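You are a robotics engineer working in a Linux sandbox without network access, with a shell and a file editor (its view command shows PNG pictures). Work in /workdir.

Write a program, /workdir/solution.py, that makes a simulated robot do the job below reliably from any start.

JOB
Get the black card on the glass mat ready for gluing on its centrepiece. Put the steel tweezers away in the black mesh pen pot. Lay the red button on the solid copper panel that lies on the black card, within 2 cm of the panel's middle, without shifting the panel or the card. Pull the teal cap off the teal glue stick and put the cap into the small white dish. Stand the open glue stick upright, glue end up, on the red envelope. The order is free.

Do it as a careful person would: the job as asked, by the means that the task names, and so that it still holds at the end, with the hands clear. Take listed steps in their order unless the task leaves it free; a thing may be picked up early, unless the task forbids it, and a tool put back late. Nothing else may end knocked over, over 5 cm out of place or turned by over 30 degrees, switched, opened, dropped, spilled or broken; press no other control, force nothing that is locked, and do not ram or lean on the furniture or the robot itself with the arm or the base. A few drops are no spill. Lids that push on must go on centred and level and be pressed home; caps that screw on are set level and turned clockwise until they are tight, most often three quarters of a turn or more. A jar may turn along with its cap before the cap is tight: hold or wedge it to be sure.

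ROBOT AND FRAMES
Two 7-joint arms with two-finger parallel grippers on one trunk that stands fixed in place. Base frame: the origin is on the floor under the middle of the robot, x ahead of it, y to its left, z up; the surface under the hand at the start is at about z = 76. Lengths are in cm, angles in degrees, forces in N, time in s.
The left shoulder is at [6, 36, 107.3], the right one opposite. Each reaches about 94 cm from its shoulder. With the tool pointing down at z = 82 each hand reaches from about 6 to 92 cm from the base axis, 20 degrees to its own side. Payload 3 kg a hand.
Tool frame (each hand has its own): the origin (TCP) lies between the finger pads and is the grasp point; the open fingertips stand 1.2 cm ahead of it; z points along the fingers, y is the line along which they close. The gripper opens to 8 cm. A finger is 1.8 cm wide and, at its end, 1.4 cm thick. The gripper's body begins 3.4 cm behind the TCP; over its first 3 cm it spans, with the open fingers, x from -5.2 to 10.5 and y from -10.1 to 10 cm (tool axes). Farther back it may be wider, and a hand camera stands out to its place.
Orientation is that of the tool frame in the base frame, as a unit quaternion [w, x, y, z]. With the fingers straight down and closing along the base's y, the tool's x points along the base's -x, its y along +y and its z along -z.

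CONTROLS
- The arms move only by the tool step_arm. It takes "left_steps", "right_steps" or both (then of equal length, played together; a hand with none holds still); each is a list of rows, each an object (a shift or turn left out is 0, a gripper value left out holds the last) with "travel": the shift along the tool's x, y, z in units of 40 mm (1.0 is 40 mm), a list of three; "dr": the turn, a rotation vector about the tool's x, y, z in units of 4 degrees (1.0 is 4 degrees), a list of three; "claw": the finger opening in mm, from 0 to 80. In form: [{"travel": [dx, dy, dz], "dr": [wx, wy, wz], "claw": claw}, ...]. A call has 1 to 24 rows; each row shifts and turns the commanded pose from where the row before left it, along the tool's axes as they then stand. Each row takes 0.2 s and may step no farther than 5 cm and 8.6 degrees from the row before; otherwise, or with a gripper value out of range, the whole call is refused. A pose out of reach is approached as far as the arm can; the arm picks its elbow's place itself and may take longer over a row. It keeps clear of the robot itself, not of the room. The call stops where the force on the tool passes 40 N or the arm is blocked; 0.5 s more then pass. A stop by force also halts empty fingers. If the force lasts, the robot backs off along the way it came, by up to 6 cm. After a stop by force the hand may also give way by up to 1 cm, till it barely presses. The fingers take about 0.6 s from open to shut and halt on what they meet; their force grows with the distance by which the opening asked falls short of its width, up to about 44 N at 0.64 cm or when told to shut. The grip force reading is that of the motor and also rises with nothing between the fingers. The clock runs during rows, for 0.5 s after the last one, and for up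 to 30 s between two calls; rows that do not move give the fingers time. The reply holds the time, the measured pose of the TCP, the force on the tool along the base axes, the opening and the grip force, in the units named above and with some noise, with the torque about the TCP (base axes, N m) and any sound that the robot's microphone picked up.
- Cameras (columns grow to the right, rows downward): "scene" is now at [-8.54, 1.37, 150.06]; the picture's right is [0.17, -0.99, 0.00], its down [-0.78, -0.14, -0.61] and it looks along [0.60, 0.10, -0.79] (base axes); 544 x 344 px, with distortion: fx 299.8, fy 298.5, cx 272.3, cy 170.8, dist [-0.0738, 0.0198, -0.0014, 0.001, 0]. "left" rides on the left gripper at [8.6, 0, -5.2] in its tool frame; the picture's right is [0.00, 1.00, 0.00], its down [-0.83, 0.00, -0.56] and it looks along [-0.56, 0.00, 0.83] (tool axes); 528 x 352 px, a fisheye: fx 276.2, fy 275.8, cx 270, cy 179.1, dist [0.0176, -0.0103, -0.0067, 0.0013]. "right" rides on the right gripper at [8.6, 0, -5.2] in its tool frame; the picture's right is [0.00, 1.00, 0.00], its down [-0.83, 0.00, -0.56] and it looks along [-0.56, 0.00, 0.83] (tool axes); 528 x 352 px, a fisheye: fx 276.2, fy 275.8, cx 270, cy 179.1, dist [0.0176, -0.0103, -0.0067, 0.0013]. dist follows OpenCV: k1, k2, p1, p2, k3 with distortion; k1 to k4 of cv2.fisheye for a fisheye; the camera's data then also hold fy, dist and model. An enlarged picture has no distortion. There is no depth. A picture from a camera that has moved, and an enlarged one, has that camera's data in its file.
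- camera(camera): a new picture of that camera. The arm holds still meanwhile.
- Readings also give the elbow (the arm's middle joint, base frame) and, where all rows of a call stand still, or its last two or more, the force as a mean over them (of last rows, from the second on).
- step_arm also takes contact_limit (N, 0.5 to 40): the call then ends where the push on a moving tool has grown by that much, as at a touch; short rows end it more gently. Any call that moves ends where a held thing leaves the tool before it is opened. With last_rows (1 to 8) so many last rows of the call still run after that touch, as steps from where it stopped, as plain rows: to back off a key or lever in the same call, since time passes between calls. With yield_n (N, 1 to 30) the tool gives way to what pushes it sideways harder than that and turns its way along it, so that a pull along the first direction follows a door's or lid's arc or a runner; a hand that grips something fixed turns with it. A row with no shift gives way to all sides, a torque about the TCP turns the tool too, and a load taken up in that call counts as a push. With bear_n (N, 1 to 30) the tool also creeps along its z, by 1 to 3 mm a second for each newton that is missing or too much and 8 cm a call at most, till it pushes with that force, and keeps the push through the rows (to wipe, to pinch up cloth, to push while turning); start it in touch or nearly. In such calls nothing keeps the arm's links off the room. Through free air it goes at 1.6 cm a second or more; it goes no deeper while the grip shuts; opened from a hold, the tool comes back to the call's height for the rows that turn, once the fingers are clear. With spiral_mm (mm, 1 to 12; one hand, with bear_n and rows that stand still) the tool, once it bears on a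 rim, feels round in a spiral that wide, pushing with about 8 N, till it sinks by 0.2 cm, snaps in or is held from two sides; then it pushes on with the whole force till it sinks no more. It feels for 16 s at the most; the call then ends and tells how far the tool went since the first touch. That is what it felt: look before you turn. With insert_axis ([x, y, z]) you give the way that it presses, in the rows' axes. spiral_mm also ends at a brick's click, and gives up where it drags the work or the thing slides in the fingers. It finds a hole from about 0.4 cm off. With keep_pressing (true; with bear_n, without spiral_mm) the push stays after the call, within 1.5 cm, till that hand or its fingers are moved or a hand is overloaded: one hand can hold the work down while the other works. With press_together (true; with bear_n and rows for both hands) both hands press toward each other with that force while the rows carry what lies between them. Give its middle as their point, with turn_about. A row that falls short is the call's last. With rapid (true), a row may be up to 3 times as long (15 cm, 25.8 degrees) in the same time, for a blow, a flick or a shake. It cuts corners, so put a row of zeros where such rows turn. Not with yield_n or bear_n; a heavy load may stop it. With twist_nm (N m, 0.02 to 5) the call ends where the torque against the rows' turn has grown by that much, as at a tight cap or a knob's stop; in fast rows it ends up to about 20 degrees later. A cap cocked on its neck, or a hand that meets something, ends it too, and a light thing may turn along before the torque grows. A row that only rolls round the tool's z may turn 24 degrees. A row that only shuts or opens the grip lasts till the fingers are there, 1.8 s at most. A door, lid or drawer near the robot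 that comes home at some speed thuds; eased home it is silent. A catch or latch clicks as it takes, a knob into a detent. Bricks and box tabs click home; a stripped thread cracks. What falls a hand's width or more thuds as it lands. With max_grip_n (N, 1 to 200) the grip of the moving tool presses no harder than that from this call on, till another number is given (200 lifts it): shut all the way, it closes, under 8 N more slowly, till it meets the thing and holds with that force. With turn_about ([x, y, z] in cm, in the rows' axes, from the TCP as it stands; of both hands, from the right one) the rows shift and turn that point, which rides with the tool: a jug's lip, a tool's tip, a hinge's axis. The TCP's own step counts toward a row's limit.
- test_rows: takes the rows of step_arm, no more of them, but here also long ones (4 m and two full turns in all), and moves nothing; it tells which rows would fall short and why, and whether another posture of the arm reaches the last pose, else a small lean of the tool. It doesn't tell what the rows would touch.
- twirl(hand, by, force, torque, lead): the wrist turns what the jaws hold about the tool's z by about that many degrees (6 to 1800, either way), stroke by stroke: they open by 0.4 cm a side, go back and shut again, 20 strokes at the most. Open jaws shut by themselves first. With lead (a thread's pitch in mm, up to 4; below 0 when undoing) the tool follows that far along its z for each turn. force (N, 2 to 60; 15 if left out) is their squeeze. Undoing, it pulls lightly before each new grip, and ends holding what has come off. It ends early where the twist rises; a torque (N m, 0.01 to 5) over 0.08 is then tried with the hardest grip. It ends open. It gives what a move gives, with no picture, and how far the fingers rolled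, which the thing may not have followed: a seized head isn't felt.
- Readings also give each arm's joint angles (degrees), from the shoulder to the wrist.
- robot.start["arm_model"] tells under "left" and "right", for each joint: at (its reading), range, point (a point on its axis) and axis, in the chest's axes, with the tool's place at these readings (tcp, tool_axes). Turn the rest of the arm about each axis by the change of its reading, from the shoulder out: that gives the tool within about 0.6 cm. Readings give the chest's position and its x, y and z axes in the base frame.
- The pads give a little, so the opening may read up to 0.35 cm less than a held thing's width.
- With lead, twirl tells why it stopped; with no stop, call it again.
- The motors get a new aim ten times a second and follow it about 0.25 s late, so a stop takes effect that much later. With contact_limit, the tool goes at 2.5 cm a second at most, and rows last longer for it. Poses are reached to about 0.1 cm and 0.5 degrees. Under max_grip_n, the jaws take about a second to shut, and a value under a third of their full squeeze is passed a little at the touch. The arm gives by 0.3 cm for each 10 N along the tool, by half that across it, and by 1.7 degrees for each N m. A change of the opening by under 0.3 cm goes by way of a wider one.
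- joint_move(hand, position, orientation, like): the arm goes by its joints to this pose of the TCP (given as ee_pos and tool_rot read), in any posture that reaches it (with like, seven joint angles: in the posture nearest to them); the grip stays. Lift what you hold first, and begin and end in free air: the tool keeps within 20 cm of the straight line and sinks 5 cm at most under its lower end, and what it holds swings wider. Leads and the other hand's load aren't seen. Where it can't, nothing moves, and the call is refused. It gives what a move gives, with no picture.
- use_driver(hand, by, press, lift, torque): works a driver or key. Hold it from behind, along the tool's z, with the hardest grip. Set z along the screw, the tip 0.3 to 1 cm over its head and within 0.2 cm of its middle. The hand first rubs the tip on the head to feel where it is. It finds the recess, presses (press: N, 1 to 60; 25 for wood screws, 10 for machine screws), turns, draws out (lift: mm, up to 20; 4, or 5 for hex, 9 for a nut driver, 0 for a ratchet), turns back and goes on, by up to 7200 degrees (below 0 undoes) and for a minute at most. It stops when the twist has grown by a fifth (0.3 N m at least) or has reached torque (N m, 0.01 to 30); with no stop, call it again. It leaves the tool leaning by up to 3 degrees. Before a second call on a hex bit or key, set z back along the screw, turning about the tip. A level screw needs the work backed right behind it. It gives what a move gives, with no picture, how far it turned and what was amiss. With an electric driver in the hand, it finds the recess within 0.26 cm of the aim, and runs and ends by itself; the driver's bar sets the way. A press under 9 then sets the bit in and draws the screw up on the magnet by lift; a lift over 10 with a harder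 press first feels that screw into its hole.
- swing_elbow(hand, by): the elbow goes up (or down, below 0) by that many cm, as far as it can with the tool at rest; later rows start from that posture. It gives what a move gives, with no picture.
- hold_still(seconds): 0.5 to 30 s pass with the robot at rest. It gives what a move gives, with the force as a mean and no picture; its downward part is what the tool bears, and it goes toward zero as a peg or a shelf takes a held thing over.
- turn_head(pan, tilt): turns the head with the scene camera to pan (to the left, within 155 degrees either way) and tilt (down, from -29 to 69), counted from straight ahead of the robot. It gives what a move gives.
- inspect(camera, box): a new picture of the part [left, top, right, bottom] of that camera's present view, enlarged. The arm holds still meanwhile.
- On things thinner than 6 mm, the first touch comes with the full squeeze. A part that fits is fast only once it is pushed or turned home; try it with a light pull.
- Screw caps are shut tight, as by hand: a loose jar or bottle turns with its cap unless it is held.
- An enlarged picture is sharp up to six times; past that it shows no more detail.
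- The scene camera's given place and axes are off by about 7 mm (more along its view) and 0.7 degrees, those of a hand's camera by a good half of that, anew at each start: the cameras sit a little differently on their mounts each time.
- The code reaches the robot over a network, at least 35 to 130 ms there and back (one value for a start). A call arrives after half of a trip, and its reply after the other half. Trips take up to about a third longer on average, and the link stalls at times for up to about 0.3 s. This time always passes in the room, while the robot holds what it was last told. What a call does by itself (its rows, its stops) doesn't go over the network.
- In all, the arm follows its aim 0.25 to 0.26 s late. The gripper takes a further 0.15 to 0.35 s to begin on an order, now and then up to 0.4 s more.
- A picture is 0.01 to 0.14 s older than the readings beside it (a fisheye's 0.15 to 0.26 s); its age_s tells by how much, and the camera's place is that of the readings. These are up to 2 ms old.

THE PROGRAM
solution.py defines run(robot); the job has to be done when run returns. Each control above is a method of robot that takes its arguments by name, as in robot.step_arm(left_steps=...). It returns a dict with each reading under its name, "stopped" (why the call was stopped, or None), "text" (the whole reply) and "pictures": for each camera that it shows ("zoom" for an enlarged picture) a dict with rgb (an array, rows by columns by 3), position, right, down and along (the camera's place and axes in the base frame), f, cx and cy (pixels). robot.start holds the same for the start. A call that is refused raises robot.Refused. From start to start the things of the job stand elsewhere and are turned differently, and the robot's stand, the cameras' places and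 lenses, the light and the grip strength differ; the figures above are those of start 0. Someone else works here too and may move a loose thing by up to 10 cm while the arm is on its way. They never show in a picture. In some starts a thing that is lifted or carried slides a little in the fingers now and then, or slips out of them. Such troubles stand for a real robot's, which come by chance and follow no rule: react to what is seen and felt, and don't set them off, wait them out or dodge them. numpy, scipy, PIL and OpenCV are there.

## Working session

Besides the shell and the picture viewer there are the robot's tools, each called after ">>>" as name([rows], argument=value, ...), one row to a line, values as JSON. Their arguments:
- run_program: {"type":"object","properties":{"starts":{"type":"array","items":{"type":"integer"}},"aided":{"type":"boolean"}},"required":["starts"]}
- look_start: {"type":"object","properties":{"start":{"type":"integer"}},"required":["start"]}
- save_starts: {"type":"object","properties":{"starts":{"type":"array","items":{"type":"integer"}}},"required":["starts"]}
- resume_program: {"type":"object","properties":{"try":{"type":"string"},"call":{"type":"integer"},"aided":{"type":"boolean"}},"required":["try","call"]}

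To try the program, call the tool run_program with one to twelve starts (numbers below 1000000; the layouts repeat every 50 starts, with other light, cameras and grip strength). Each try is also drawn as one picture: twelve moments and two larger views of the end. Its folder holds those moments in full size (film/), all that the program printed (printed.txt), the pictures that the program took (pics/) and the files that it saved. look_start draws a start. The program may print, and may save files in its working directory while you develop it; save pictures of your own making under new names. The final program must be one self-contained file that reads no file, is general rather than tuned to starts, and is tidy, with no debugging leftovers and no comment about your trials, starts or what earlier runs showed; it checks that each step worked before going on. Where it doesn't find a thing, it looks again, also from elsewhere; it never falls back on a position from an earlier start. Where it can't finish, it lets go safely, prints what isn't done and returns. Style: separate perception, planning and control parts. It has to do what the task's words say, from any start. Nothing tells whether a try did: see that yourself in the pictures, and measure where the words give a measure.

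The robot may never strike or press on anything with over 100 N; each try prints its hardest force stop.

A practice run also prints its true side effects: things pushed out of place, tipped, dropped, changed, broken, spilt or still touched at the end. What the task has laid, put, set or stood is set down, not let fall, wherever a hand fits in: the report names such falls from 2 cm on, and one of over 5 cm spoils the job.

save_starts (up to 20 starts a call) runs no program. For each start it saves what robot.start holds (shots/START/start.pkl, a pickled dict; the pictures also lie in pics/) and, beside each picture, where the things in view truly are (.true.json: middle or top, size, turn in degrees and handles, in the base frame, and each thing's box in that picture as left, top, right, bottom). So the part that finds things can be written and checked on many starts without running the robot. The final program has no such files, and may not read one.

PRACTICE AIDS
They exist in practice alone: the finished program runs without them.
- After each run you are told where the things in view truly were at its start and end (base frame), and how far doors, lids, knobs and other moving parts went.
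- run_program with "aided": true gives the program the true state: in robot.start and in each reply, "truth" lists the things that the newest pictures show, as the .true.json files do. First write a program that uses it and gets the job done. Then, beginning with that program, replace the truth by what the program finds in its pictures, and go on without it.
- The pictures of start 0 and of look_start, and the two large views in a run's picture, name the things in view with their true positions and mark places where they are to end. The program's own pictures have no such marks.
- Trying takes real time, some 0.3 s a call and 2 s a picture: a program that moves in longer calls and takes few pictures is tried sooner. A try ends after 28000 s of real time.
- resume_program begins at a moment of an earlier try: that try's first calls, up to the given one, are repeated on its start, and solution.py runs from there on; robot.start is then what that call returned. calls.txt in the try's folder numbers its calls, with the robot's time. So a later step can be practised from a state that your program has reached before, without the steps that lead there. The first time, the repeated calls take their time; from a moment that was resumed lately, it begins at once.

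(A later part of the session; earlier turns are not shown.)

```bash
cd /workdir && cat src/c2_grips.py
```

```text
# ---- Where to put the hand: candidate reaches for each step of the job ----------------

CAP_GRIP_PITCH, CAP_GRIP_HEIGHT = 45.0, 8.5
BODY_GRIP_PITCH, BODY_GRIP_HEIGHT = 20.0, 4.5
HANDLE_GRIP = 5.0  # from the tweezers' middle
PULL = 3.4
HOVER = {'button': 12.0, 'tweezers': 12.0, 'stick': 8.0, 'cap': 11.0}
OPENING = {'button': 4.2, 'tweezers': 3.4, 'stick': 5.0, 'cap': 4.6}
WIDTH = {'button': (1.6, 2.4), 'tweezers': (0.45, 1.5), 'stick': (2.0, 2.8), 'cap': (2.0, 3.6)}


def lookouts(sign, wider):
    """Tool poses from which the hand on that side sees the desk; the wider ones look from elsewhere."""
    middle = 7 + 15 * sign
    places = [(71, middle, 0), (53, middle, 0), (36, middle, 0), (46, middle, 180)]
    if wider:
        places = [(41, middle + 6 * sign, -90 * sign), (64, middle + 6 * sign, -90 * sign), (58, middle, 180),
                  (64, middle + 6 * sign, 90 * sign), (41, middle + 6 * sign, 90 * sign)]
    return [shift((x, y, TRAVEL_HEIGHT - 2 * wider)) @ turn(Z, yaw) @ POINTING_DOWN for x, y, yaw in places]


def side_grip(pitch, height):
    """A grip on the stick in its own frame, from -x, with the camera toward the glue end."""
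    return frame(height * Z, np.cos(np.radians(pitch)) * X - np.sin(np.radians(pitch)) * Z, Z)


def flat_grip(spot, yaw, lean, roll=0.0):
    """Fingertips on a surface at spot. With lean > 0 the hand leans over toward its camera."""
    pose = turn(Z, yaw) @ POINTING_DOWN @ turn(Y, -lean) @ turn(X, roll)
    toe = np.array([np.clip(lean / 45, -0.55, 0.55), 0, FINGERTIP])
    lowest_corner = np.array([0.9 * np.sign(lean), 0, FINGERTIP])
    pose[:3, 3] = spot - pose[:3, :3] @ toe
    pose[2, 3] = spot[2] - pose[2, :3] @ lowest_corner
    return pose


def from_above(grip, cost):
    return Reach([backed(grip, 14.0), backed(grip, 3.5), grip], cost)


def grips_on(thing):
    """Ways to pick a thing up, as reaches through a far look, a near look and the grip."""
    yaws = range(0, 360, 15)
    if thing.name == 'button':
        return [from_above(flat_grip(thing.at, yaw, lean), abs(lean) / 10) for yaw in yaws
                for lean in (0, 10, 18, 25, 30, -15, -30, -42)]
    if thing.name == 'tweezers':
        along = np.degrees(np.arctan2(thing.pose[1, 0], thing.pose[0, 0]))
        return [from_above(flat_grip(thing.at + thing.pose[:3, 0] * offset - Z * TWEEZERS_HEIGHT / 2, along + about, lean, roll),
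                           abs(lean) / 20 + abs(offset) / 3 + abs(roll) / 3 + about / 90)
                for about in (0, 180) for lean in (0, 8, 14, 20, 26, 31, -10, -20, -30)
                for offset in (0, -1.2) for roll in (0, -5, 5)]
    if thing.name == 'cap' and thing.upright:
        return [from_above(shift(thing.at + 0.7 * Z) @ turn(Z, yaw) @ POINTING_DOWN @ turn(Y, lean), lean / 30)
                for yaw in yaws for lean in (0, 25)]
    if thing.name == 'cap':
        axis = thing.pose[:3, 2]
        return [from_above(frame(thing.at + 0.25 * Z, -Z, axis * way) @ turn(Y, lean), abs(lean) / 30)
                for way in (1, -1) for lean in (0, 25, -15)]
    if not thing.upright:
        over = frame(thing.at + 0.4 * Z, thing.pose[:3, 2], -Z)
        return [from_above(over @ turn(Z, roll) @ side_grip(pitch, BODY_GRIP_HEIGHT), abs(roll) / 10 + abs(pitch - BODY_GRIP_PITCH) / 5)
                for roll in (0, -12, 12) for pitch in (BODY_GRIP_PITCH, BODY_GRIP_PITCH + 4, BODY_GRIP_PITCH - 4)]
    grip = side_grip(CAP_GRIP_PITCH, CAP_GRIP_HEIGHT) if thing.capped else side_grip(BODY_GRIP_PITCH + 4, BODY_GRIP_HEIGHT)
    grips = [shift(thing.at) @ turn(Z, yaw) @ grip for yaw in yaws]
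    return [Reach([lifted(backed(pose, 7), 4), backed(pose, 4.2), pose]) for pose in grips]


def rest_height(load, rest):
    """How far over a surface the thing's origin lies when it rests in that turn."""
    if load.name == 'cap':
        return CAP_LENGTH / 2 if abs(rest[2, 2]) > 0.8 else CAP_RADIUS
    return TWEEZERS_HEIGHT / 2 if load.name == 'tweezers' else 0.0


def resting_turn(load):
    """How a held thing is to rest, up to a turn about the vertical."""
    if load.name != 'cap':
        return np.eye(4)
    approach = inverse(load.pose)[:3, 2]
    if abs(approach[2]) > 0.5:
        return turn(X, 0 if approach[2] < 0 else 180)
    return inverse(frame((0, 0, 0), approach * [-1, -1, 0], Z))


def set_downs(load, spots):
    """Ways to set the held thing on one of the spots, given as (point on the surface, cost)."""
    rest = resting_turn(load)
    reaches = []
    for (spot, cost), yaw in itertools.product(spots, range(0, 360, 15)):
        tool = shift(spot + Z * rest_height(load, rest)) @ turn(Z, yaw) @ rest @ inverse(load.pose)
        look = lifted(tool, HOVER[load.name])
        if load.name == 'stick':
            look = shift(-7 * unit(tool[:3, 2] * [1, 1, 0])) @ look
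        reaches.append(Reach([look, lifted(tool, 2.0), tool], cost))
    return reaches


def spots_on(place):
    """Where to set a thing down on the panel, the dish or the envelope, as (point, cost)."""
    if place.name != 'envelope':
        return [(place.at + Z * DISH_FLOOR * (place.name == 'dish'), 0.0)]
    return [(carry(place.pose, np.array([[u, v, 0]]))[0], np.hypot(u, v) / 4)
            for u, v in itertools.product((0, -2.5, 2.5, -4.5, 4.5), (0, -2.2, 2.2))]


def free_spots(things):
    """Bare places on the near part of the desk, as (point, cost)."""
    spots = np.array([[x, y, DESK] for x in (28, 33, 38) for y in range(-24, 40, 4)])
    free = np.full(len(spots), 12.0)
    for thing in things.values():
        radius = {'panel': 14, 'envelope': 8, 'dish': 8, 'pot': 8}.get(thing.name, 4)
        free = np.minimum(free, level_distance(spots, thing.at) - radius)
    return [(spots[i], (12 - free[i]) / 6 + abs(spots[i, 1] - 5) / 30) for i in np.argsort(-free)[:12]]


def ways_into_pot(load, pot):
    """Ways to lower the tweezers point first onto the pot's floor, well clear of pens and wall."""
    spots = np.array([pot.at + radius * heading(angle) for radius in (0.6, 1.3, 1.9, 2.4) for angle in range(0, 360, 15)])
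    lines = spots[:, None] + Z * np.arange(0.5, 13.5, 0.5)[:, None]
    free = POT_FOOT_RADIUS - 0.1 - level_distance(spots, pot.at)
    for foot, top in pot.pens:
        free = np.minimum(free, distance_to_rod(lines, foot, top).min(1) - PEN_RADIUS)
    chosen = []
    for i in np.argsort(-free):
        if len(chosen) < 4 and all(level_distance(spots[i], spots[j]) > 1.5 for j in chosen):
            chosen.append(i)
    reaches = []
    for i, yaw in itertools.product(chosen, range(0, 360, 15)):
        hanging = frame(spots[i] + Z * (POT_FLOOR + TWEEZERS_LENGTH / 2), heading(yaw), Z)
        tool = hanging @ inverse(load.pose)
        reaches.append(Reach([lifted(tool, 14.0), lifted(tool, 1.6), tool], 5 * (free.max() - free[i])))
    return reaches


def ways_to_place(load, place):
    return ways_into_pot(load, place) if place.name == 'pot' else set_downs(load, spots_on(place))


def hands_clearance(a, b):
    """Distance between two hands' bodies at these poses."""
    points = carry(inverse(a) @ b, HAND_POINTS)
    return min(np.linalg.norm(np.maximum(0, np.maximum(low - points, points - high)), axis=1).min() for low, high in HAND_BOXES)


def last_grip(name):
    """The grip, in the thing's frame, in which the stick or the tweezers go to their place."""
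    return side_grip(BODY_GRIP_PITCH, BODY_GRIP_HEIGHT) if name == 'stick' else frame(HANDLE_GRIP * X, -X, Z)


def second_grips(load):
    """For the other hand: (grip in the held thing's frame, cost), clear of the hand that holds it."""
    holder = inverse(load.pose)
    if load.name == 'stick':
        facing = np.degrees(np.arctan2(holder[1, 2], holder[0, 2])) + 180
        return [(turn(Z, facing) @ last_grip('stick'), 0.0)]
    grips = [(last_grip('tweezers') @ turn(Z, roll) @ turn(Y, pitch), abs(pitch) / 10 + roll / 600)
             for roll in (0, 180) for pitch in (0, -15, 15)]
    clear = [(grip, cost) for grip, cost in grips if min(hands_clearance(holder, backed(grip, back)) for back in (0, 2, 4, 6)) > 1.0]
    return sorted(clear, key=lambda option: option[1])[:2]


def meetings(load, toward, things):
    """Ways for two hands to meet on a held thing: (holder's reach, other hand's reach).

    toward is the side (+1 left, -1 right) from which the other hand comes. The holder's
    reach is the way by which it will leave, backward.
    """
    holder = inverse(load.pose)
    goal = things['envelope' if load.name == 'stick' else 'pot'].at
    grips, pairs = second_grips(load), []
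    for x, y, rise, yaw in itertools.product((36, 44, 52), (-10, 0, 10, 20), (3, 9, 15), (0, -25, 25, -50, 50)):
        spot = np.array([x, y, MAT + rise])
        if level_distance(spot, things['panel'].at) < 13:
            continue
        cost = rise / 12 + abs(yaw) / 100 + level_distance(spot, goal) / 60
        if load.name == 'stick':
            facing = np.degrees(np.arctan2(holder[1, 2], holder[0, 2]))
            places = [shift(spot) @ turn(Z, 90 * toward + yaw - facing)]
        else:
            places = [shift(spot + 6 * Z) @ turn(Z, 90 * toward + yaw) @ turn(Y, -slope) for slope in (30, 50)]
        for place, (grip, grip_cost) in itertools.product(places, grips):
            first, second = place @ holder, place @ grip
            leave = lifted(first, PULL) if load.name == 'stick' else backed(first, 3.0)
            pairs.append((Reach([backed(leave, 6), leave, first], cost, len(pairs)),
                          Reach([backed(second, 7), backed(second, 3.5), second], cost + grip_cost, len(pairs))))
    return pairs
```

>>> run_program(starts=[12,21], aided=true)

```text
start 12: the program ran to its end; ended at 319 s after 149 calls; force stops 0; side effects: none; picture: runs/011_start12/film.png
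truly, at the start (base frame, cm): steel craft tweezers middle [71.6, -12.2, 76.8], turned -122.0 degrees; pen pot middle [22.0, 1.0, 80.9], turned 75.0 degrees; button middle [22.5, 8.7, 76.2], turned 98.0 degrees; copper spacer panel middle [53.7, 9.5, 76.6], turned -93.0 degrees; glue stick middle [40.0, -18.0, 80.3], turned -90.0 degrees; small dish middle [55.2, -12.8, 77.7], turned -55.0 degrees; red envelope middle [36.9, 18.7, 76.0], turned -96.0 degrees; glue stick cap middle [40.0, -18.0, 84.1], turned -90.0 degrees; clear glue cap middle [67.7, 21.1, 78.1], turned -90.0 degrees; copper offcut middle [71.3, 30.5, 76.6], turned 70.0 degrees; white background panel middle [56.5, -30.0, 76.0], turned -92.0 degrees; copper offcut middle [73.2, 31.6, 76.5], turned 90.0 degrees; copper tree base middle [73.0, 16.0, 76.6], turned -63.0 degrees; wide copper tree tier middle [73.5, 17.2, 76.5], turned -30.0 degrees; copper offcut middle [73.9, 29.9, 76.7], turned -95.0 degrees; copper offcut middle [73.6, 32.0, 76.6], turned 7.0 degrees
truly, at the end (base frame, cm): steel craft tweezers middle [23.1, 0.1, 81.4], turned 57.0 degrees; pen pot middle [22.0, 1.0, 80.9], turned 75.0 degrees; button middle [53.5, 9.6, 76.8], turned -29.0 degrees; copper spacer panel middle [53.7, 9.5, 76.6], turned -93.0 degrees; glue stick middle [36.9, 19.0, 80.4], turned 105.0 degrees; small dish middle [55.2, -12.8, 77.7], turned -55.0 degrees; red envelope middle [36.9, 18.7, 76.0], turned -96.0 degrees; craft glue bottle middle [37.7, -62.0, 77.5], turned -90.0 degrees; cream card base middle [52.5, -45.5, 76.0], turned -88.0 degrees; white insert paper middle [54.0, -65.5, 76.0]; sliding press bed middle [64.4, 60.0, 81.3], slid to 0.0 (shut 0.0, open 17.0); ruler middle [46.5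, 82.0, 76.1], turned -89.0 degrees; press crank middle [72.0, 56.8, 85.1], turned to 0.0 degrees (shut 0.0, open 360.0); white background panel middle [56.5, -30.0, 76.0], turned -92.0 degrees; red mounting card middle [60.0, 76.5, 76.0], turned -96.0 degrees; kraft gift tag middle [65.5, -38.5, 76.0], turned -94.0 degrees
truly, parts that move: sliding press bed slides from 0 (shut) to 170 (open) mm: 0 at the start, 0 to 0 on the way, 0 at the end; press crank turns from 0 (shut) to 360 (open) degrees: 0 at the start, 0 to 0 on the way, 0 at the end; tweezer leg turns from 0 (shut) to 4 (open) degrees: -0 at the start, -0 to 0.1 on the way, -0 at the end
[24] REFUSED joint_move it found no way there; nothing moved
[24] setback: the right arm found no way
[32] holding the button
[42] set the button down
[54] holding the tweezers
[81] set the tweezers down
[92] holding the stick
[104] pulled the cap off
[113] set the stick down
[125] set the cap down
[149] done: the button on the middle of the copper panel
[149] done: the tweezers in the pen pot
[149] done: the open glue stick upright on the envelope
[149] done: the cap in the dish
cpu 71.2

start 21: the program ran to its end; ended at 346 s after 153 calls; force stops 0; side effects: none; picture: runs/011_start21/film.png
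truly, at the start (base frame, cm): steel craft tweezers middle [71.6, -12.2, 76.8], turned -122.0 degrees; pen pot middle [38.8, 12.5, 80.9], turned 73.0 degrees; button middle [40.5, 29.5, 76.2], turned -174.0 degrees; copper spacer panel middle [53.7, 9.5, 76.6], turned -93.0 degrees; glue stick middle [40.0, -18.0, 80.3], turned -90.0 degrees; small dish middle [51.3, -14.8, 77.7], turned 71.0 degrees; red envelope middle [27.2, -2.8, 76.0], turned -151.0 degrees; glue stick cap middle [40.0, -18.0, 84.1], turned -90.0 degrees; yellow gel pen cap middle [40.4, 15.7, 86.8], turned 73.0 degrees; red gel pen cap middle [39.4, 16.1, 86.7], turned 73.0 degrees; yellow gel pen middle [39.5, 13.0, 82.3], turned 73.0 degrees; clear glue cap middle [67.7, 21.1, 78.1], turned -90.0 degrees; red gel pen middle [38.5, 13.3, 82.3], turned 73.0 degrees; copper offcut middle [71.3, 30.5, 76.6], turned 70.0 degrees; black card panel middle [53.7, 9.7, 76.5], turned -94.0 degrees; copper offcut middle [73.2, 31.6, 76.5], turned 90.0 degrees
truly, at the end (base frame, cm): steel craft tweezers middle [39.3, 11.1, 81.5], turned 26.0 degrees; pen pot middle [38.8, 12.5, 80.9], turned 73.0 degrees; button middle [53.7, 9.7, 76.8], turned 171.0 degrees; copper spacer panel middle [53.7, 9.5, 76.6], turned -93.0 degrees; glue stick middle [27.6, -2.9, 80.4], turned 30.0 degrees; small dish middle [51.3, -14.8, 77.7], turned 71.0 degrees; red envelope middle [27.2, -2.8, 76.0], turned -151.0 degrees; craft glue bottle middle [37.7, -62.0, 77.5], turned -90.0 degrees; cream card base middle [52.5, -45.5, 76.0], turned -88.0 degrees; white insert paper middle [54.0, -65.5, 76.0]; sliding press bed middle [64.4, 60.0, 81.3], slid to 0.0 (shut 0.0, open 17.0); ruler middle [46.5, 82.0, 76.1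], turned -89.0 degrees; press crank middle [72.0, 56.8, 85.1], turned to 0.0 degrees (shut 0.0, open 360.0); white background panel middle [56.5, -30.0, 76.0], turned -92.0 degrees; red gel pen cap middle [39.3, 16.1, 86.8], turned 73.0 degrees; yellow gel pen cap middle [40.3, 15.8, 86.8], turned 70.0 degrees
truly, parts that move: sliding press bed slides from 0 (shut) to 170 (open) mm: 0 at the start, 0 to 0 on the way, 0 at the end; press crank turns from 0 (shut) to 360 (open) degrees: 0 at the start, 0 to 0 on the way, 0 at the end; tweezer leg turns from 0 (shut) to 4 (open) degrees: -0 at the start, -0 to 0.5 on the way, -0 at the end
[21] ~~ survey: tweezers seen [ 71.37 -12.66  76.78] true [71.6, -12.2, 76.8]
[31] holding the button
[41] ~~ look: stick seen [ 38.23 -24.38  80.35] true [40.0, -18.0, 80.3]
[41] set the button down
[54] holding the tweezers
[81] set the tweezers down
[91] holding the stick
[104] pulled the cap off
[108] REFUSED joint_move it found no way there; nothing moved
[108] setback: the left arm found no way
[117] set the stick down
[129] set the cap down
[153] done: the button on the middle of the copper panel
[153] done: the tweezers in the pen pot
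[153] done: the open glue stick upright on the envelope
[153] done: the cap in the dish
cpu 74.5
```

View /workdir/runs/011_start21/film.png

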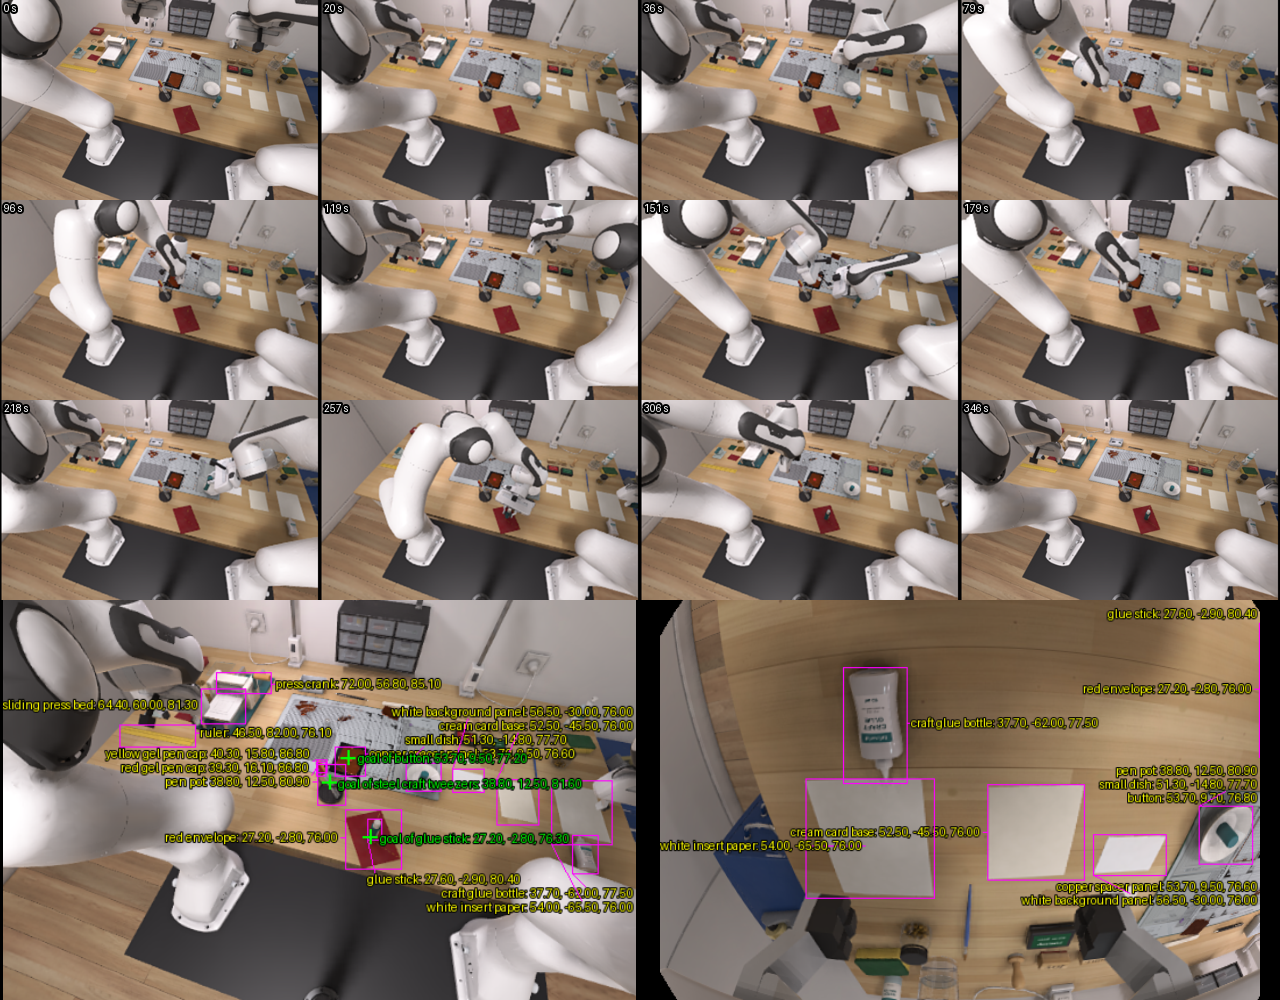

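```bash
cd /workdir && cut -c1-210 runs/011_start21/calls.log | grep -v "^[0-9]* t=.* step_arm" | head -150
```

```text
3 t=5.9 joint_move tour>park>swing>swing right [35.92, -53.99, 99.99] gap 8.0 F [-0.2, 0.1, -0.1] J [-24, -30, -8, 160, -5, 51, -27]  
4 t=7.1 joint_move survey>tour>swing>swing left [52.97, 21.98, 99.0] gap 7.99 F [-0.6, -0.2, 0.6] J [8, -4, 9, 136, 1, 48, 16]  
5 t=7.1 camera work>survey>tour>take
6 t=9.2 joint_move survey>tour>swing>swing left [36.01, 21.99, 99.0] gap 7.99 F [-0.6, -1.2, 0.4] J [14, -34, 12, 163, 8, 50, 19]  
7 t=9.2 camera work>survey>tour>take
8 t=12.6 joint_move survey>tour>swing>swing left [40.8, 21.61, 99.39] gap 7.99 F [0.5, 0.0, 0.2] J [14, -24, 8, 156, 5, 48, -72]  
9 t=15.6 joint_move survey>tour>swing>swing left [46.01, 21.99, 99.02] gap 7.99 F [-0.1, -0.1, 0.0] J [15, -15, 4, 148, 1, 47, -162]  
10 t=15.6 camera work>survey>tour>take
11 t=20.0 joint_move tour>park>swing>swing left [35.98, 54.01, 100.02] gap 7.99 F [0.1, 0.3, -0.4] J [-24, -30, -7, 160, -4, 51, -28]  
12 t=22.0 joint_move survey>tour>swing>swing right [60.26, -40.02, 99.48] gap 8.0 F [0.0, 0.1, -0.1] J [-6, 5, 2, 125, -5, 51, 0]  
13 t=24.7 joint_move survey>tour>swing>swing right [71.01, -7.96, 99.12] gap 8.0 F [0.1, -0.1, 0.7] J [18, 33, 7, 84, -5, 64, 26]  
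14 t=24.7 camera work>survey>tour>take
15 t=27.9 joint_move survey>tour>swing>swing right [52.99, -8.01, 98.97] gap 8.0 F [0.1, 0.0, -0.3] J [20, 5, 11, 125, -2, 50, 32]  
16 t=27.9 camera work>survey>tour>take
17 t=29.9 joint_move survey>tour>swing>swing right [36.01, -7.97, 98.96] gap 8.0 F [1.2, -0.4, 0.0] J [26, -18, 17, 150, 7, 47, 38]  
18 t=29.9 camera work>survey>tour>take
19 t=33.3 joint_move survey>tour>swing>swing right [40.81, -7.53, 99.18] gap 8.0 F [0.1, -0.9, 0.0] J [25, -11, 14, 143, 4, 48, -54]  
20 t=36.2 joint_move survey>tour>swing>swing right [46.05, -7.96, 99.0] gap 8.0 F [0.6, 0.3, 0.2] J [29, -4, 6, 136, 0, 48, -145]  
21 t=36.2 camera work>survey>tour>take
     locate grey 35.9 18 [64.03  9.27 76.5 ] 0.73 / 0.45
     locate black 7.4 1 [38.88 12.42 76.  ] 0.70 / 0.50
     locate teal 5.2 1 [74.98 48.42 76.  ] 0.25 / 0.48
     locate teal 5.0 1 [ 39.78 -17.93  76.  ] 0.66 / 0.48
     locate teal 5.2 30 [ 33.67 -22.57  77.25] 0.37 / 0.55
     locate teal 5.0 30 [ 40.5  -17.25  77.25] 0.50 / 0.55
     locate white 5.6 1 [ 51.33 -14.88  76.5 ] 0.87 / 0.58
     locate red 9.9 18 [27.06 -2.71 76.  ] 0.91 / 0.62
     locate copper 7.0 18 [53.68  9.42 76.6 ] 0.87 / 0.60
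     locate red 1.1 1 [40.53 29.47 76.  ] 0.80 / 0.55
     locate steel 7.0 60 [ 71.37 -12.66  76.78] 0.66 / 0.64
23 t=69.9 joint_move go_to>park>swing>swing right [36.03, -53.94, 100.04] gap 8.0 F [0.3, 0.1, -0.1] J [-25, -30, -6, 160, -4, 50, -28]  
25 t=72.8 camera home_in>look_again>close_look>take
     locate black 7.4 1 [38.73 12.67 76.  ] 0.85 / 0.50
     locate teal 5.0 1 [ 39.28 -16.43  76.  ] 0.15 / 0.48
     locate red 1.1 1 [40.63 29.47 76.  ] 0.91 / 0.55
27 t=78.7 camera home_in>look_again>close_look>take
     locate black 7.4 1 [38.58 12.22 76.  ] 0.60 / 0.50
     locate teal 5.0 1 None 0.00 / 0.48
     locate red 1.1 1 [40.73 29.37 76.  ] 0.81 / 0.55
33 t=90.4 camera home_in>look_again>close_look>take | button in left: off [0.24 0.01 0.06] tilt 0
     locate black 7.4 1 [39.18 12.67 76.  ] 0.77 / 0.50
     locate teal 5.0 1 [ 39.53 -19.03  76.  ] 0.68 / 0.48
     locate copper 7.0 18 [53.78  9.47 76.6 ] 0.89 / 0.60
35 t=96.2 camera home_in>look_again>close_look>take | button in left: off [ 0.25 -0.08  0.07] tilt 0
     locate black 7.4 1 [39.33 12.47 76.  ] 0.48 / 0.50
     locate teal 5.0 1 [ 40.18 -17.98  76.  ] 0.11 / 0.48
     locate copper 7.0 18 [53.73  9.47 76.6 ] 0.83 / 0.60
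41 t=106.2 camera set_down>look_again>close_look>take
     locate black 7.4 1 [39.18 12.72 76.  ] 0.77 / 0.50
     locate teal 5.0 1 [ 38.23 -24.38  76.  ] 0.69 / 0.48
     locate red 1.1 1 [53.83  9.72 76.5 ] 1.01 / 0.55
43 t=112.7 joint_move go_to>park>swing>swing left [53.72, 9.75, 93.22] gap 3.83 F [-0.1, 1.0, 0.5] J [12, 11, 17, 128, -5, 42, -28]  
44 t=114.2 joint_move go_to>park>swing>swing left [50.9, 37.87, 96.65] gap 3.83 F [-0.2, -0.1, -1.0] J [-4, -8, 2, 145, -6, 43, -26]  
45 t=115.6 joint_move go_to>park>swing>swing left [35.97, 54.02, 100.02] gap 3.83 F [-0.2, -0.2, -0.1] J [-22, -30, -9, 160, -6, 50, -27]  
46 t=117.5 joint_move home_in>go_to>swing>swing right [59.43, -41.61, 100.76] gap 3.38 F [-0.6, -0.5, -0.5] J [-10, 2, 5, 126, -5, 52, -32]  
47 t=119.3 joint_move home_in>go_to>swing>swing right [71.45, -12.63, 91.58] gap 3.38 F [0.4, 0.2, 0.0] J [12, 36, 9, 91, -6, 54, -35]  
48 t=119.3 camera home_in>look_again>close_look>take
     locate black 7.4 1 [46.18 12.52 76.5 ] 0.31 / 0.50
     locate teal 5.0 1 None 0.00 / 0.48
     locate steel 7.0 60 [ 71.61 -12.16  76.78] 0.82 / 0.64
50 t=125.7 camera home_in>look_again>close_look>take
     locate black 7.4 1 None 0.00 / 0.50
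     locate teal 5.0 1 None 0.00 / 0.48
     locate steel 7.0 60 [ 71.5  -12.2   76.78] 0.81 / 0.64
57 t=146.0 joint_move carry_on>hand_over_tweezers>meet>swing left [44.02, 11.57, 99.23] gap 3.45 F [0.3, -0.9, 0.3] J [16, -13, 9, 150, 63, 43, 66]  
59 t=147.4 camera hand_over_tweezers>meet>look_at_load>take | tweezers in right: off [-0.1  -0.06  0.02] tilt 50
60 t=147.4 camera hand_over_tweezers>meet>look_at_load>take | tweezers in right: off [-0.1  -0.06  0.02] tilt 50
66 t=160.0 joint_move go_to>park>swing>swing right [44.11, -7.61, 96.7] gap 2.97 F [0.0, -1.0, -0.4] J [-71, 43, 96, 155, 18, 11, -88]  
67 t=161.7 joint_move go_to>park>swing>swing right [50.59, -15.71, 97.56] gap 2.97 F [0.6, 0.3, 0.0] J [-75, 16, 93, 137, 17, 46, -65]  
68 t=163.6 joint_move go_to>park>swing>swing right [50.74, -35.56, 98.38] gap 2.97 F [-0.3, -0.4, 0.4] J [-56, -6, 53, 134, 15, 63, -61]  
69 t=165.5 joint_move go_to>park>swing>swing right [49.05, -50.99, 99.11] gap 2.97 F [-0.1, 0.1, 0.3] J [-37, -6, 18, 136, -2, 57, -41]  
70 t=167.0 joint_move go_to>park>swing>swing right [35.99, -53.98, 99.99] gap 2.97 F [0.5, -0.8, 0.7] J [-24, -30, -7, 160, -5, 51, -27]  
71 t=170.1 joint_move home_in>go_to>swing>swing left [42.03, 4.98, 96.12] gap 0.91 F [-0.3, 0.4, 0.3] J [22, -4, 13, 144, 43, 40, -3]  
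72 t=172.4 joint_move home_in>go_to>swing>swing left [41.33, 12.46, 101.37] gap 0.91 F [0.2, -0.4, 0.2] J [23, -17, 10, 146, 4, 51, -60]  
73 t=172.4 camera home_in>look_again>close_look>take | tweezers in left: off [-0.16 -0.02  0.1 ] tilt 91
     locate black 7.4 1 [38.93 12.52 76.  ] 0.80 / 0.50
76 t=179.4 camera home_in>look_again>close_look>take | tweezers in left: off [-0.09  0.    0.05] tilt 91
     locate black 7.4 1 [38.98 12.77 76.  ] 0.74 / 0.50
81 t=187.6 camera set_down>look_again>close_look>take
     locate black 7.4 1 [38.93 12.57 76.  ] 0.78 / 0.50
     locate teal 5.0 1 [ 39.83 -17.83  76.  ] 0.65 / 0.48
     locate steel 7.0 60 None 0.00 / 0.64
83 t=196.9 joint_move go_to>park>swing>swing left [35.99, 53.98, 100.02] gap 1.9 F [-0.4, 0.7, -0.3] J [-23, -30, -8, 160, -5, 51, -27]  
84 t=199.1 joint_move home_in>go_to>swing>swing right [45.52, -37.2, 97.84] gap 4.92 F [-0.6, -0.1, -0.3] J [-1, -6, 3, 137, -8, 71, -16]  
85 t=200.7 joint_move home_in>go_to>swing>swing right [43.36, -14.37, 93.45] gap 4.92 F [-0.3, 0.4, -0.2] J [22, 19, 12, 115, -10, 92, -5]  
86 t=200.7 camera home_in>look_again>close_look>take
     locate black 7.4 1 [38.28 12.37 76.  ] 0.08 / 0.50
     locate teal 5.0 1 [ 40.13 -17.88  76.  ] 0.83 / 0.48
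88 t=205.3 camera home_in>look_again>close_look>take
     locate black 7.4 1 None 0.00 / 0.50
     locate teal 5.0 1 [ 39.98 -17.83  76.  ] 0.76 / 0.48
94 t=221.0 joint_move carry_on>pull_cap>meet>swing left [45.19, 28.65, 96.25] gap 5.01 F [-0.1, 0.7, 0.5] J [-3, -12, 1, 152, 48, 55, 2]  
95 t=223.1 joint_move carry_on>pull_cap>meet>swing left [43.96, 2.17, 94.49] gap 5.01 F [0.0, -0.2, 0.1] J [13, 6, 14, 145, 103, 58, 31]  
97 t=224.3 camera pull_cap>meet>look_at_load>take | stick in right: off [ 0.12 -0.08  0.01] tilt 1
98 t=224.3 camera pull_cap>meet>look_at_load>take | stick in right: off [ 0.12 -0.08  0.01] tilt 1
105 t=243.7 joint_move go_to>swing>park>swing right [35.95, -53.99, 100.03] gap 2.43 F [0.1, 0.1, -0.2] J [-23, -30, -8, 160, -5, 51, -27]  
106 t=244.9 joint_move home_in>go_to>swing>swing left [43.95, -9.94, 96.7] gap 2.39 F [0.8, -1.8, 0.0] J [24, 12, 18, 132, 112, 47, 34]  
107 t=247.3 joint_move home_in>go_to>swing>swing left [20.86, -17.31, 96.78] gap 2.39 F [-0.3, 0.2, -0.2] J [42, 28, 18, 105, 43, 88, 12]  
108 joint_move REFUSED it found no way there; nothing moved
110 t=251.3 camera home_in>look_again>close_look>take | stick in left: off [ 0.35  0.02 -0.26] tilt 1 | cap in right: off [ 0.29  0.01 -0.24] tilt 45
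     locate black 7.4 1 [38.88 12.12 76.  ] 0.80 / 0.50
     locate red 9.9 18 [27.28 -2.9  76.  ] 0.98 / 0.62
112 t=256.8 camera home_in>look_again>close_look>take | stick in left: off [ 0.32 -0.   -0.27] tilt 1 | cap in right: off [ 0.39 -0.   -0.24] tilt 45
     locate black 7.4 1 [37.78 12.37 76.  ] 0.07 / 0.50
     locate red 9.9 18 [27.36 -2.82 76.  ] 0.97 / 0.62
117 t=266.7 camera set_down>look_again>close_look>take | cap in right: off [ 0.4  -0.   -0.24] tilt 45
     locate black 7.4 1 [38.83 12.07 76.  ] 0.73 / 0.50
     locate teal 5.2 1 [27.75 -2.89 76.  ] 0.64 / 0.48
118 t=268.8 joint_move go_to>park>swing>swing left [31.86, -4.13, 95.47] gap 4.2 F [-0.5, 0.1, -0.8] J [36, 35, 9, 96, 26, 112, 26]  
119 t=271.2 joint_move go_to>park>swing>swing left [46.39, 27.27, 97.76] gap 4.2 F [-0.5, 0.4, -0.7] J [7, 3, 0, 128, 11, 81, 0]  
120 t=273.0 joint_move go_to>park>swing>swing left [36.04, 53.99, 100.0] gap 4.2 F [-0.3, 1.1, 0.6] J [-24, -30, -7, 160, -5, 50, -27]  
122 t=277.2 camera home_in>look_again>close_look>take | cap in right: off [ 0.39 -0.07 -0.36] tilt 1
     locate black 7.4 1 None 0.00 / 0.50
     locate teal 5.2 1 [26.45 -4.34 76.  ] 0.01 / 0.48
     locate white 5.6 1 [ 51.38 -14.73  76.5 ] 0.92 / 0.58
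124 t=282.3 camera home_in>look_again>close_look>take | cap in right: off [ 0.36  0.06 -0.17] tilt 1
     locate black 7.4 1 None 0.00 / 0.50
     locate teal 5.2 1 None 0.00 / 0.48
     locate white 5.6 1 [ 51.23 -14.73  76.5 ] 0.77 / 0.58
129 t=292.1 camera set_down>look_again>close_look>take
     locate black 7.4 1 None 0.00 / 0.50
     locate teal 5.2 1 [28.75 -3.39 76.  ] 0.16 / 0.48
     locate teal 2.1 1 [ 51.3  -14.79  78.95] 0.85 / 0.58
130 t=293.7 joint_move tour>park>swing>swing right [51.16, -11.23, 93.59] gap 4.25 F [0.0, -0.2, 1.0] J [13, 25, 30, 111, -42, 88, -27]  
131 t=295.4 joint_move tour>park>swing>swing right [48.65, -38.05, 96.82] gap 4.25 F [-0.7, 0.6, 0.5] J [-10, -2, 16, 136, -24, 68, -26]  
132 t=297.0 joint_move tour>park>swing>swing right [35.99, -54.0, 100.0] gap 4.25 F [0.1, 1.1, 0.2] J [-24, -30, -8, 160, -5, 50, -27]  
134 t=300.1 joint_move survey>tour>swing>swing left [53.05, 21.88, 98.96] gap 8.02 F [-0.1, -0.2, 0.6] J [7, -4, 10, 136, 1, 48, 16]  
135 t=300.1 camera work>survey>tour>take
136 t=302.3 joint_move survey>tour>swing>swing left [36.04, 21.93, 98.97] gap 8.02 F [-0.7, 0.5, 0.5] J [15, -33, 10, 163, 8, 50, 19]  
137 t=302.3 camera work>survey>tour>take
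138 t=306.4 joint_move survey>tour>swing>swing left [40.85, 21.58, 99.41] gap 8.02 F [0.2, -0.9, -0.5] J [16, -24, 7, 156, 4, 48, -71]  
139 t=309.4 joint_move survey>tour>swing>swing left [45.98, 22.0, 99.03] gap 8.02 F [-0.6, 0.2, -0.5] J [16, -15, 4, 148, 1, 47, -162]  
140 t=309.4 camera work>survey>tour>take
141 t=313.8 joint_move tour>park>swing>swing left [35.98, 54.0, 100.03] gap 8.02 F [1.0, 0.2, 0.4] J [-24, -30, -7, 160, -4, 50, -28]  
143 t=317.0 joint_move survey>tour>swing>swing right [60.32, -39.95, 99.52] gap 7.95 F [0.0, 0.7, 0.7] J [-5, 4, 2, 125, -5, 51, 0]  
144 t=319.0 joint_move survey>tour>swing>swing right [70.94, -7.92, 99.02] gap 7.95 F [-1.4, 0.5, -0.1] J [18, 33, 8, 84, -5, 64, 26]  
145 t=319.0 camera work>survey>tour>take
146 t=321.3 joint_move survey>tour>swing>swing right [52.98, -7.99, 99.02] gap 7.95 F [-0.8, 0.1, -0.6] J [20, 6, 11, 124, -1, 50, 32]  
147 t=321.3 camera work>survey>tour>take
148 t=323.4 joint_move survey>tour>swing>swing right [35.98, -8.03, 99.06] gap 7.95 F [0.3, -0.5, 0.1] J [26, -18, 17, 150, 7, 47, 37]  
149 t=323.4 camera work>survey>tour>take
150 t=326.9 joint_move survey>tour>swing>swing right [40.75, -7.55, 99.27] gap 7.95 F [0.3, 0.3, 0.2] J [24, -11, 15, 143, 4, 48, -54]  
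151 t=329.8 joint_move survey>tour>swing>swing right [45.98, -7.98, 98.99] gap 7.95 F [0.1, -0.5, 0.1] J [27, -4, 8, 136, 1, 48, -146]  
152 t=329.8 camera work>survey>tour>take
     locate black 7.4 1 [38.83 12.47 76.  ] 0.78 / 0.50
     locate teal 5.2 1 [27.55 -2.84 76.  ] 0.66 / 0.48
     locate teal 5.0 1 [74.13 47.62 76.  ] 0.29 / 0.48
     locate teal 5.2 30 [ 57.03 -15.37  77.75] 0.39 / 0.55
     locate teal 5.0 30 [ 59.65 -15.76  77.75] 0.39 / 0.55
     locate white 5.6 1 [ 51.33 -14.88  76.5 ] 0.92 / 0.58
```

```bash
cd /workdir && cat dev/pv.py dev/t8.py dev/t14.py dev/t18.py; grep -n "locate steel" runs/011_start12/calls.log; sed -n 20,40p runs/011_start12/calls.log | cut -c1-220; grep -n -B3 -A3 REFUSED runs/011_start*/calls.log | cut -c1-230
```

```text
# offline harness for perception
import sys,glob,time,pickle,os
sys.path.insert(0,'/workdir/dev')
from shots import load; from montage import montage
for f in ['src/a_common.py']+sorted(glob.glob('/workdir/src/b*.py'))+['src/c_planning.py','src/c2_grips.py','src/d_control.py']:
    exec(compile(open(os.path.join('/workdir',f)).read(),f,'exec'),globals())
exec(open('/workdir/dev/truth_eyes.py').read().split('class Eyes')[0])
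time.sleep=lambda s:None
def runs(pat='0*'):
    return [os.path.basename(os.path.dirname(p)) for p in sorted(glob.glob(f'/workdir/runs/{pat}/shots.pkl')) if int(os.path.basename(os.path.dirname(p))[:3])>=9]
class StubArm:
    def __init__(s,side,d): s.side=side; s.model=ArmModel(d['arm_model'][side],np.array(d['shots'][0]['state']['chest position']))
    def at(s,sh):
        st=sh['state']; s.pose=read_pose(st,s.side); s.gap=st[s.side+'_finger_gap']; s.posture=np.array(st[s.side+'_joint angles'],float)
        l=sh['loads'].get(s.side); s.load=Thing(l[0],l[1].copy(),l[2]) if l else None
    def held(s): return replace(s.load,pose=s.pose@s.load.pose)
class Replay:
    def __init__(s,run,cache=True):
        s.run=run; s.d=load(run); s.shots=s.d['shots']; s.arms={k:StubArm(k,s.d) for k in ('left','right')}; s.eyes=Eyes(s,list(s.arms.values())); s.queue=[]
        s.first=[i for i,_ in itertools.takewhile(lambda p: p[1]['stack'][-3]=='survey',enumerate(s.shots))]
        s.last=[i for i,_ in itertools.takewhile(lambda p: p[1]['stack'][-3]=='survey',reversed(list(enumerate(s.shots))))][::-1]
        p=f'runs/{run}/cal.pkl'
        if cache and os.path.exists(p):
            c,s.eyes.mat=pickle.load(open(p,'rb'))
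            for k,(m,g) in c.items(): s.eyes.cameras[s.arms[k]].mount=m; s.eyes.cameras[s.arms[k]].gains=g
        else:
            s.eyes.calibrate([s.view(i) for i in s.first]); pickle.dump(({a.side:(c.mount,c.gains) for a,c in s.eyes.cameras.items()},s.eyes.mat),open(p,'wb'))
    def camera(s,camera): sh=s.queue.pop(0); assert sh['side']==camera; return sh
    def goto(s,*idx):
        s.queue=[s.shots[i] for i in idx]
        for a in s.arms.values(): a.at(s.queue[0])
        return s.arms[s.queue[0]['side']]
    def view(s,i): return s.eyes.take(s.goto(i))
    def truth(s,idx):
        T={}
        for i in idx: T.update(s.shots[i]['truth'])
        return T
def rgb8(v): return np.clip(v.rgb*(0.5+0.5*v.open[...,None]),0,255).astype(np.uint8)[...,::-1].copy()
def draw(im,v,shape,pose,col=(0,255,0)):
    for p in v.project(carry(pose,outline(shape,pose,v)[0])):
        if np.abs(p).max()<2000: cv2.circle(im,(int(p[0]*8),int(p[1]*8)),6,col,-1,cv2.LINE_AA,3)
    return im

LOG=[]; _loc=locate
def locate(views,shape,*a):
    r=_loc(views,shape,*a); LOG.append((shape,)+tuple(r)); return r
from pv import *
d=load(sys.argv[1]); 
for i,sh in enumerate(d['shots']): print(i,sh['n'],sh['side'],sh['stack'][-3:],list(sh['loads']))
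idx=[int(a) for a in sys.argv[2:]]
montage([d['shots'][i]['pic']['rgb'][...,::-1].copy() for i in idx],3,'view/a.png',1.0)
from pv import *
ims=[]; n=sys.argv[1]; col=SHAPES[n].colour if n in SHAPES else 'teal'
for r in sys.argv[2:]:
    R=Replay(r); V=[R.view(i) for i in R.first]; th=true_thing(n,R.truth(R.first)); S=shape_of(th)
    pose,l=locate(V,S,WORK_AREA,R.eyes.level); print(r,pose[:3,3]-th.at,l,[colour_likeness(V,[p],pose[None])[0].round(2) for p in S.patches],edge_likeness(V,S,pose[None],0))
    for v in sorted(V,key=lambda v:v.distance(th.at))[:3]:
        c=v.project(carry(th.pose,S.middle[None]))[0]; rad=int(S.reach*1.3*v.focal[0]/v.distance(th.at+5*Z))
        for im in (draw(draw(rgb8(v),v,S,th.pose,(255,0,0)),v,S,pose),np.dstack([(v.colours[col]*255).astype(np.uint8)]*3)):
            ims.append(cv2.resize(cv2.getRectSubPix(im,(2*rad,2*rad),tuple(c)),(260,260)))
montage(ims,6,'view/a.png')
from pv import *
# whole surveys
for r in runs(sys.argv[1]):
    R=Replay(r); things={}
    for idx in (R.first,R.last):
        if not idx or idx is R.last and idx==R.first: continue
        V=[R.view(i) for i in idx]; T=R.truth(idx); t0=time.time(); LOG.clear(); f=R.eyes.survey(V,{},set()); out=[]
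        for n in TRUE_NAMES:
            th=true_thing(n,T); Ls='/'.join(f'{l[2]:.2f}' for l in LOG if any(l[0].hull is shape_of(f).hull and l[0].yaws==shape_of(f).yaws for f in forms_of(n)))
            if n=='cap' and true_thing('stick',T).capped: continue
            if n not in f: out.append(f'{n} NONE {Ls}'); continue
            e=level_distance(f[n].at,th.at); x=''
            if n=='tweezers': x=f' a{apart(f[n].pose,th.pose)[1]:.0f}'
            if n=='pot': x=f' pens{np.abs(np.subtract(f[n].pens,th.pens)).max():.1f}'
            if n=='stick' and (f[n].capped!=th.capped or not f[n].upright): x=' WRONGFORM'
            out.append(f'{n[:4]} {e:.1f}{x} {Ls}'+(f' BAD@{f[n].at}' if e>0.7 else ''))
        print(r[9:],' | '.join(out),f'{time.time()-t0:.0f}s',flush=True)
32:     locate steel 7.0 60 [ 71.69 -12.26  76.78] 0.66 / 0.64
77:     locate steel 7.0 60 [ 71.72 -11.94  76.78] 0.82 / 0.64
82:     locate steel 7.0 60 [ 71.57 -12.14  76.78] 0.80 / 0.64
118:     locate steel 7.0 60 None 0.00 / 0.64
216:     locate steel 7.0 60 None 0.00 / 0.64
20 t=32.6 joint_move survey>tour>swing>swing right [46.0, -8.02, 99.01] gap 7.99 F [-0.7, 0.2, 0.1] J [29, -4, 6, 136, 1, 48, -146]  
21 t=32.6 camera work>survey>tour>take
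     locate grey 35.9 18 [63.94  9.78 76.5 ] 0.73 / 0.45
     locate black 7.4 1 [22.09  0.88 76.  ] 0.73 / 0.50
     locate teal 5.2 1 [ 40.04 -18.17  76.  ] 0.29 / 0.48
     locate teal 5.0 1 [ 39.84 -17.92  76.  ] 0.65 / 0.48
     locate teal 5.2 30 [ 33.64 -22.6   77.25] 0.36 / 0.55
     locate teal 5.0 30 [ 41.2  -17.52  77.25] 0.49 / 0.55
     locate white 5.6 1 [ 55.29 -12.87  76.5 ] 0.82 / 0.58
     locate red 9.9 18 [36.84 18.69 76.  ] 0.89 / 0.62
     locate copper 7.0 18 [53.64  9.43 76.6 ] 0.86 / 0.60
     locate red 1.1 1 [22.59  8.68 76.  ] 0.73 / 0.55
     locate steel 7.0 60 [ 71.69 -12.26  76.78] 0.66 / 0.64
22 t=61.4 step_arm work>pick>home_in>open right [46.0, -8.01, 99.03] gap 4.19 F [-0.4, 0.3, -0.2] J [29, -4, 6, 136, 1, 48, -145]  
23 t=63.5 joint_move home_in>go_to>swing>swing right [36.03, 6.23, 96.31] gap 4.19 F [-1.4, -0.5, -0.3] J [39, 12, 18, 119, -9, 66, -165]  
24 joint_move REFUSED it found no way there; nothing moved
25 t=68.6 step_arm pick>home_in>go_to>move right [22.3, 15.59, 89.57] gap 4.19 F [0.1, 0.4, -1.7] J [36, 38, 45, 102, -30, 84, -176]  
26 t=68.6 camera home_in>look_again>close_look>take
     locate black 7.4 1 [22.14  1.03 76.  ] 0.73 / 0.50
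     locate teal 5.0 1 [ 39.84 -17.87  76.  ] 0.67 / 0.48
     locate red 1.1 1 [22.54  8.73 76.  ] 0.81 / 0.55
runs/011_start12/calls.log-32-     locate steel 7.0 60 [ 71.69 -12.26  76.78] 0.66 / 0.64
runs/011_start12/calls.log-33-22 t=61.4 step_arm work>pick>home_in>open right [46.0, -8.01, 99.03] gap 4.19 F [-0.4, 0.3, -0.2] J [29, -4, 6, 136, 1, 48, -145]  
runs/011_start12/calls.log-34-23 t=63.5 joint_move home_in>go_to>swing>swing right [36.03, 6.23, 96.31] gap 4.19 F [-1.4, -0.5, -0.3] J [39, 12, 18, 119, -9, 66, -165]  
runs/011_start12/calls.log:35:24 joint_move REFUSED it found no way there; nothing moved
runs/011_start12/calls.log-36-25 t=68.6 step_arm pick>home_in>go_to>move right [22.3, 15.59, 89.57] gap 4.19 F [0.1, 0.4, -1.7] J [36, 38, 45, 102, -30, 84, -176]  
runs/011_start12/calls.log-37-26 t=68.6 camera home_in>look_again>close_look>take
runs/011_start12/calls.log-38-     locate black 7.4 1 [22.14  1.03 76.  ] 0.73 / 0.50
--
runs/011_start21/calls.log-146-105 t=243.7 joint_move go_to>swing>park>swing right [35.95, -53.99, 100.03] gap 2.43 F [0.1, 0.1, -0.2] J [-23, -30, -8, 160, -5, 51, -27]  
runs/011_start21/calls.log-147-106 t=244.9 joint_move home_in>go_to>swing>swing left [43.95, -9.94, 96.7] gap 2.39 F [0.8, -1.8, 0.0] J [24, 12, 18, 132, 112, 47, 34]  
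runs/011_start21/calls.log-148-107 t=247.3 joint_move home_in>go_to>swing>swing left [20.86, -17.31, 96.78] gap 2.39 F [-0.3, 0.2, -0.2] J [42, 28, 18, 105, 43, 88, 12]  
runs/011_start21/calls.log:149:108 joint_move REFUSED it found no way there; nothing moved
runs/011_start21/calls.log-150-109 t=251.3 step_arm put_in_place>home_in>go_to>move left [33.74, -4.57, 88.4] gap 2.39 F [-0.2, -0.8, 0.2] J [37, 45, 8, 90, 24, 109, 24]  
runs/011_start21/calls.log-151-110 t=251.3 camera home_in>look_again>close_look>take | stick in left: off [ 0.35  0.02 -0.26] tilt 1 | cap in right: off [ 0.29  0.01 -0.24] tilt 45
runs/011_start21/calls.log-152-     locate black 7.4 1 [38.88 12.12 76.  ] 0.80 / 0.50
```

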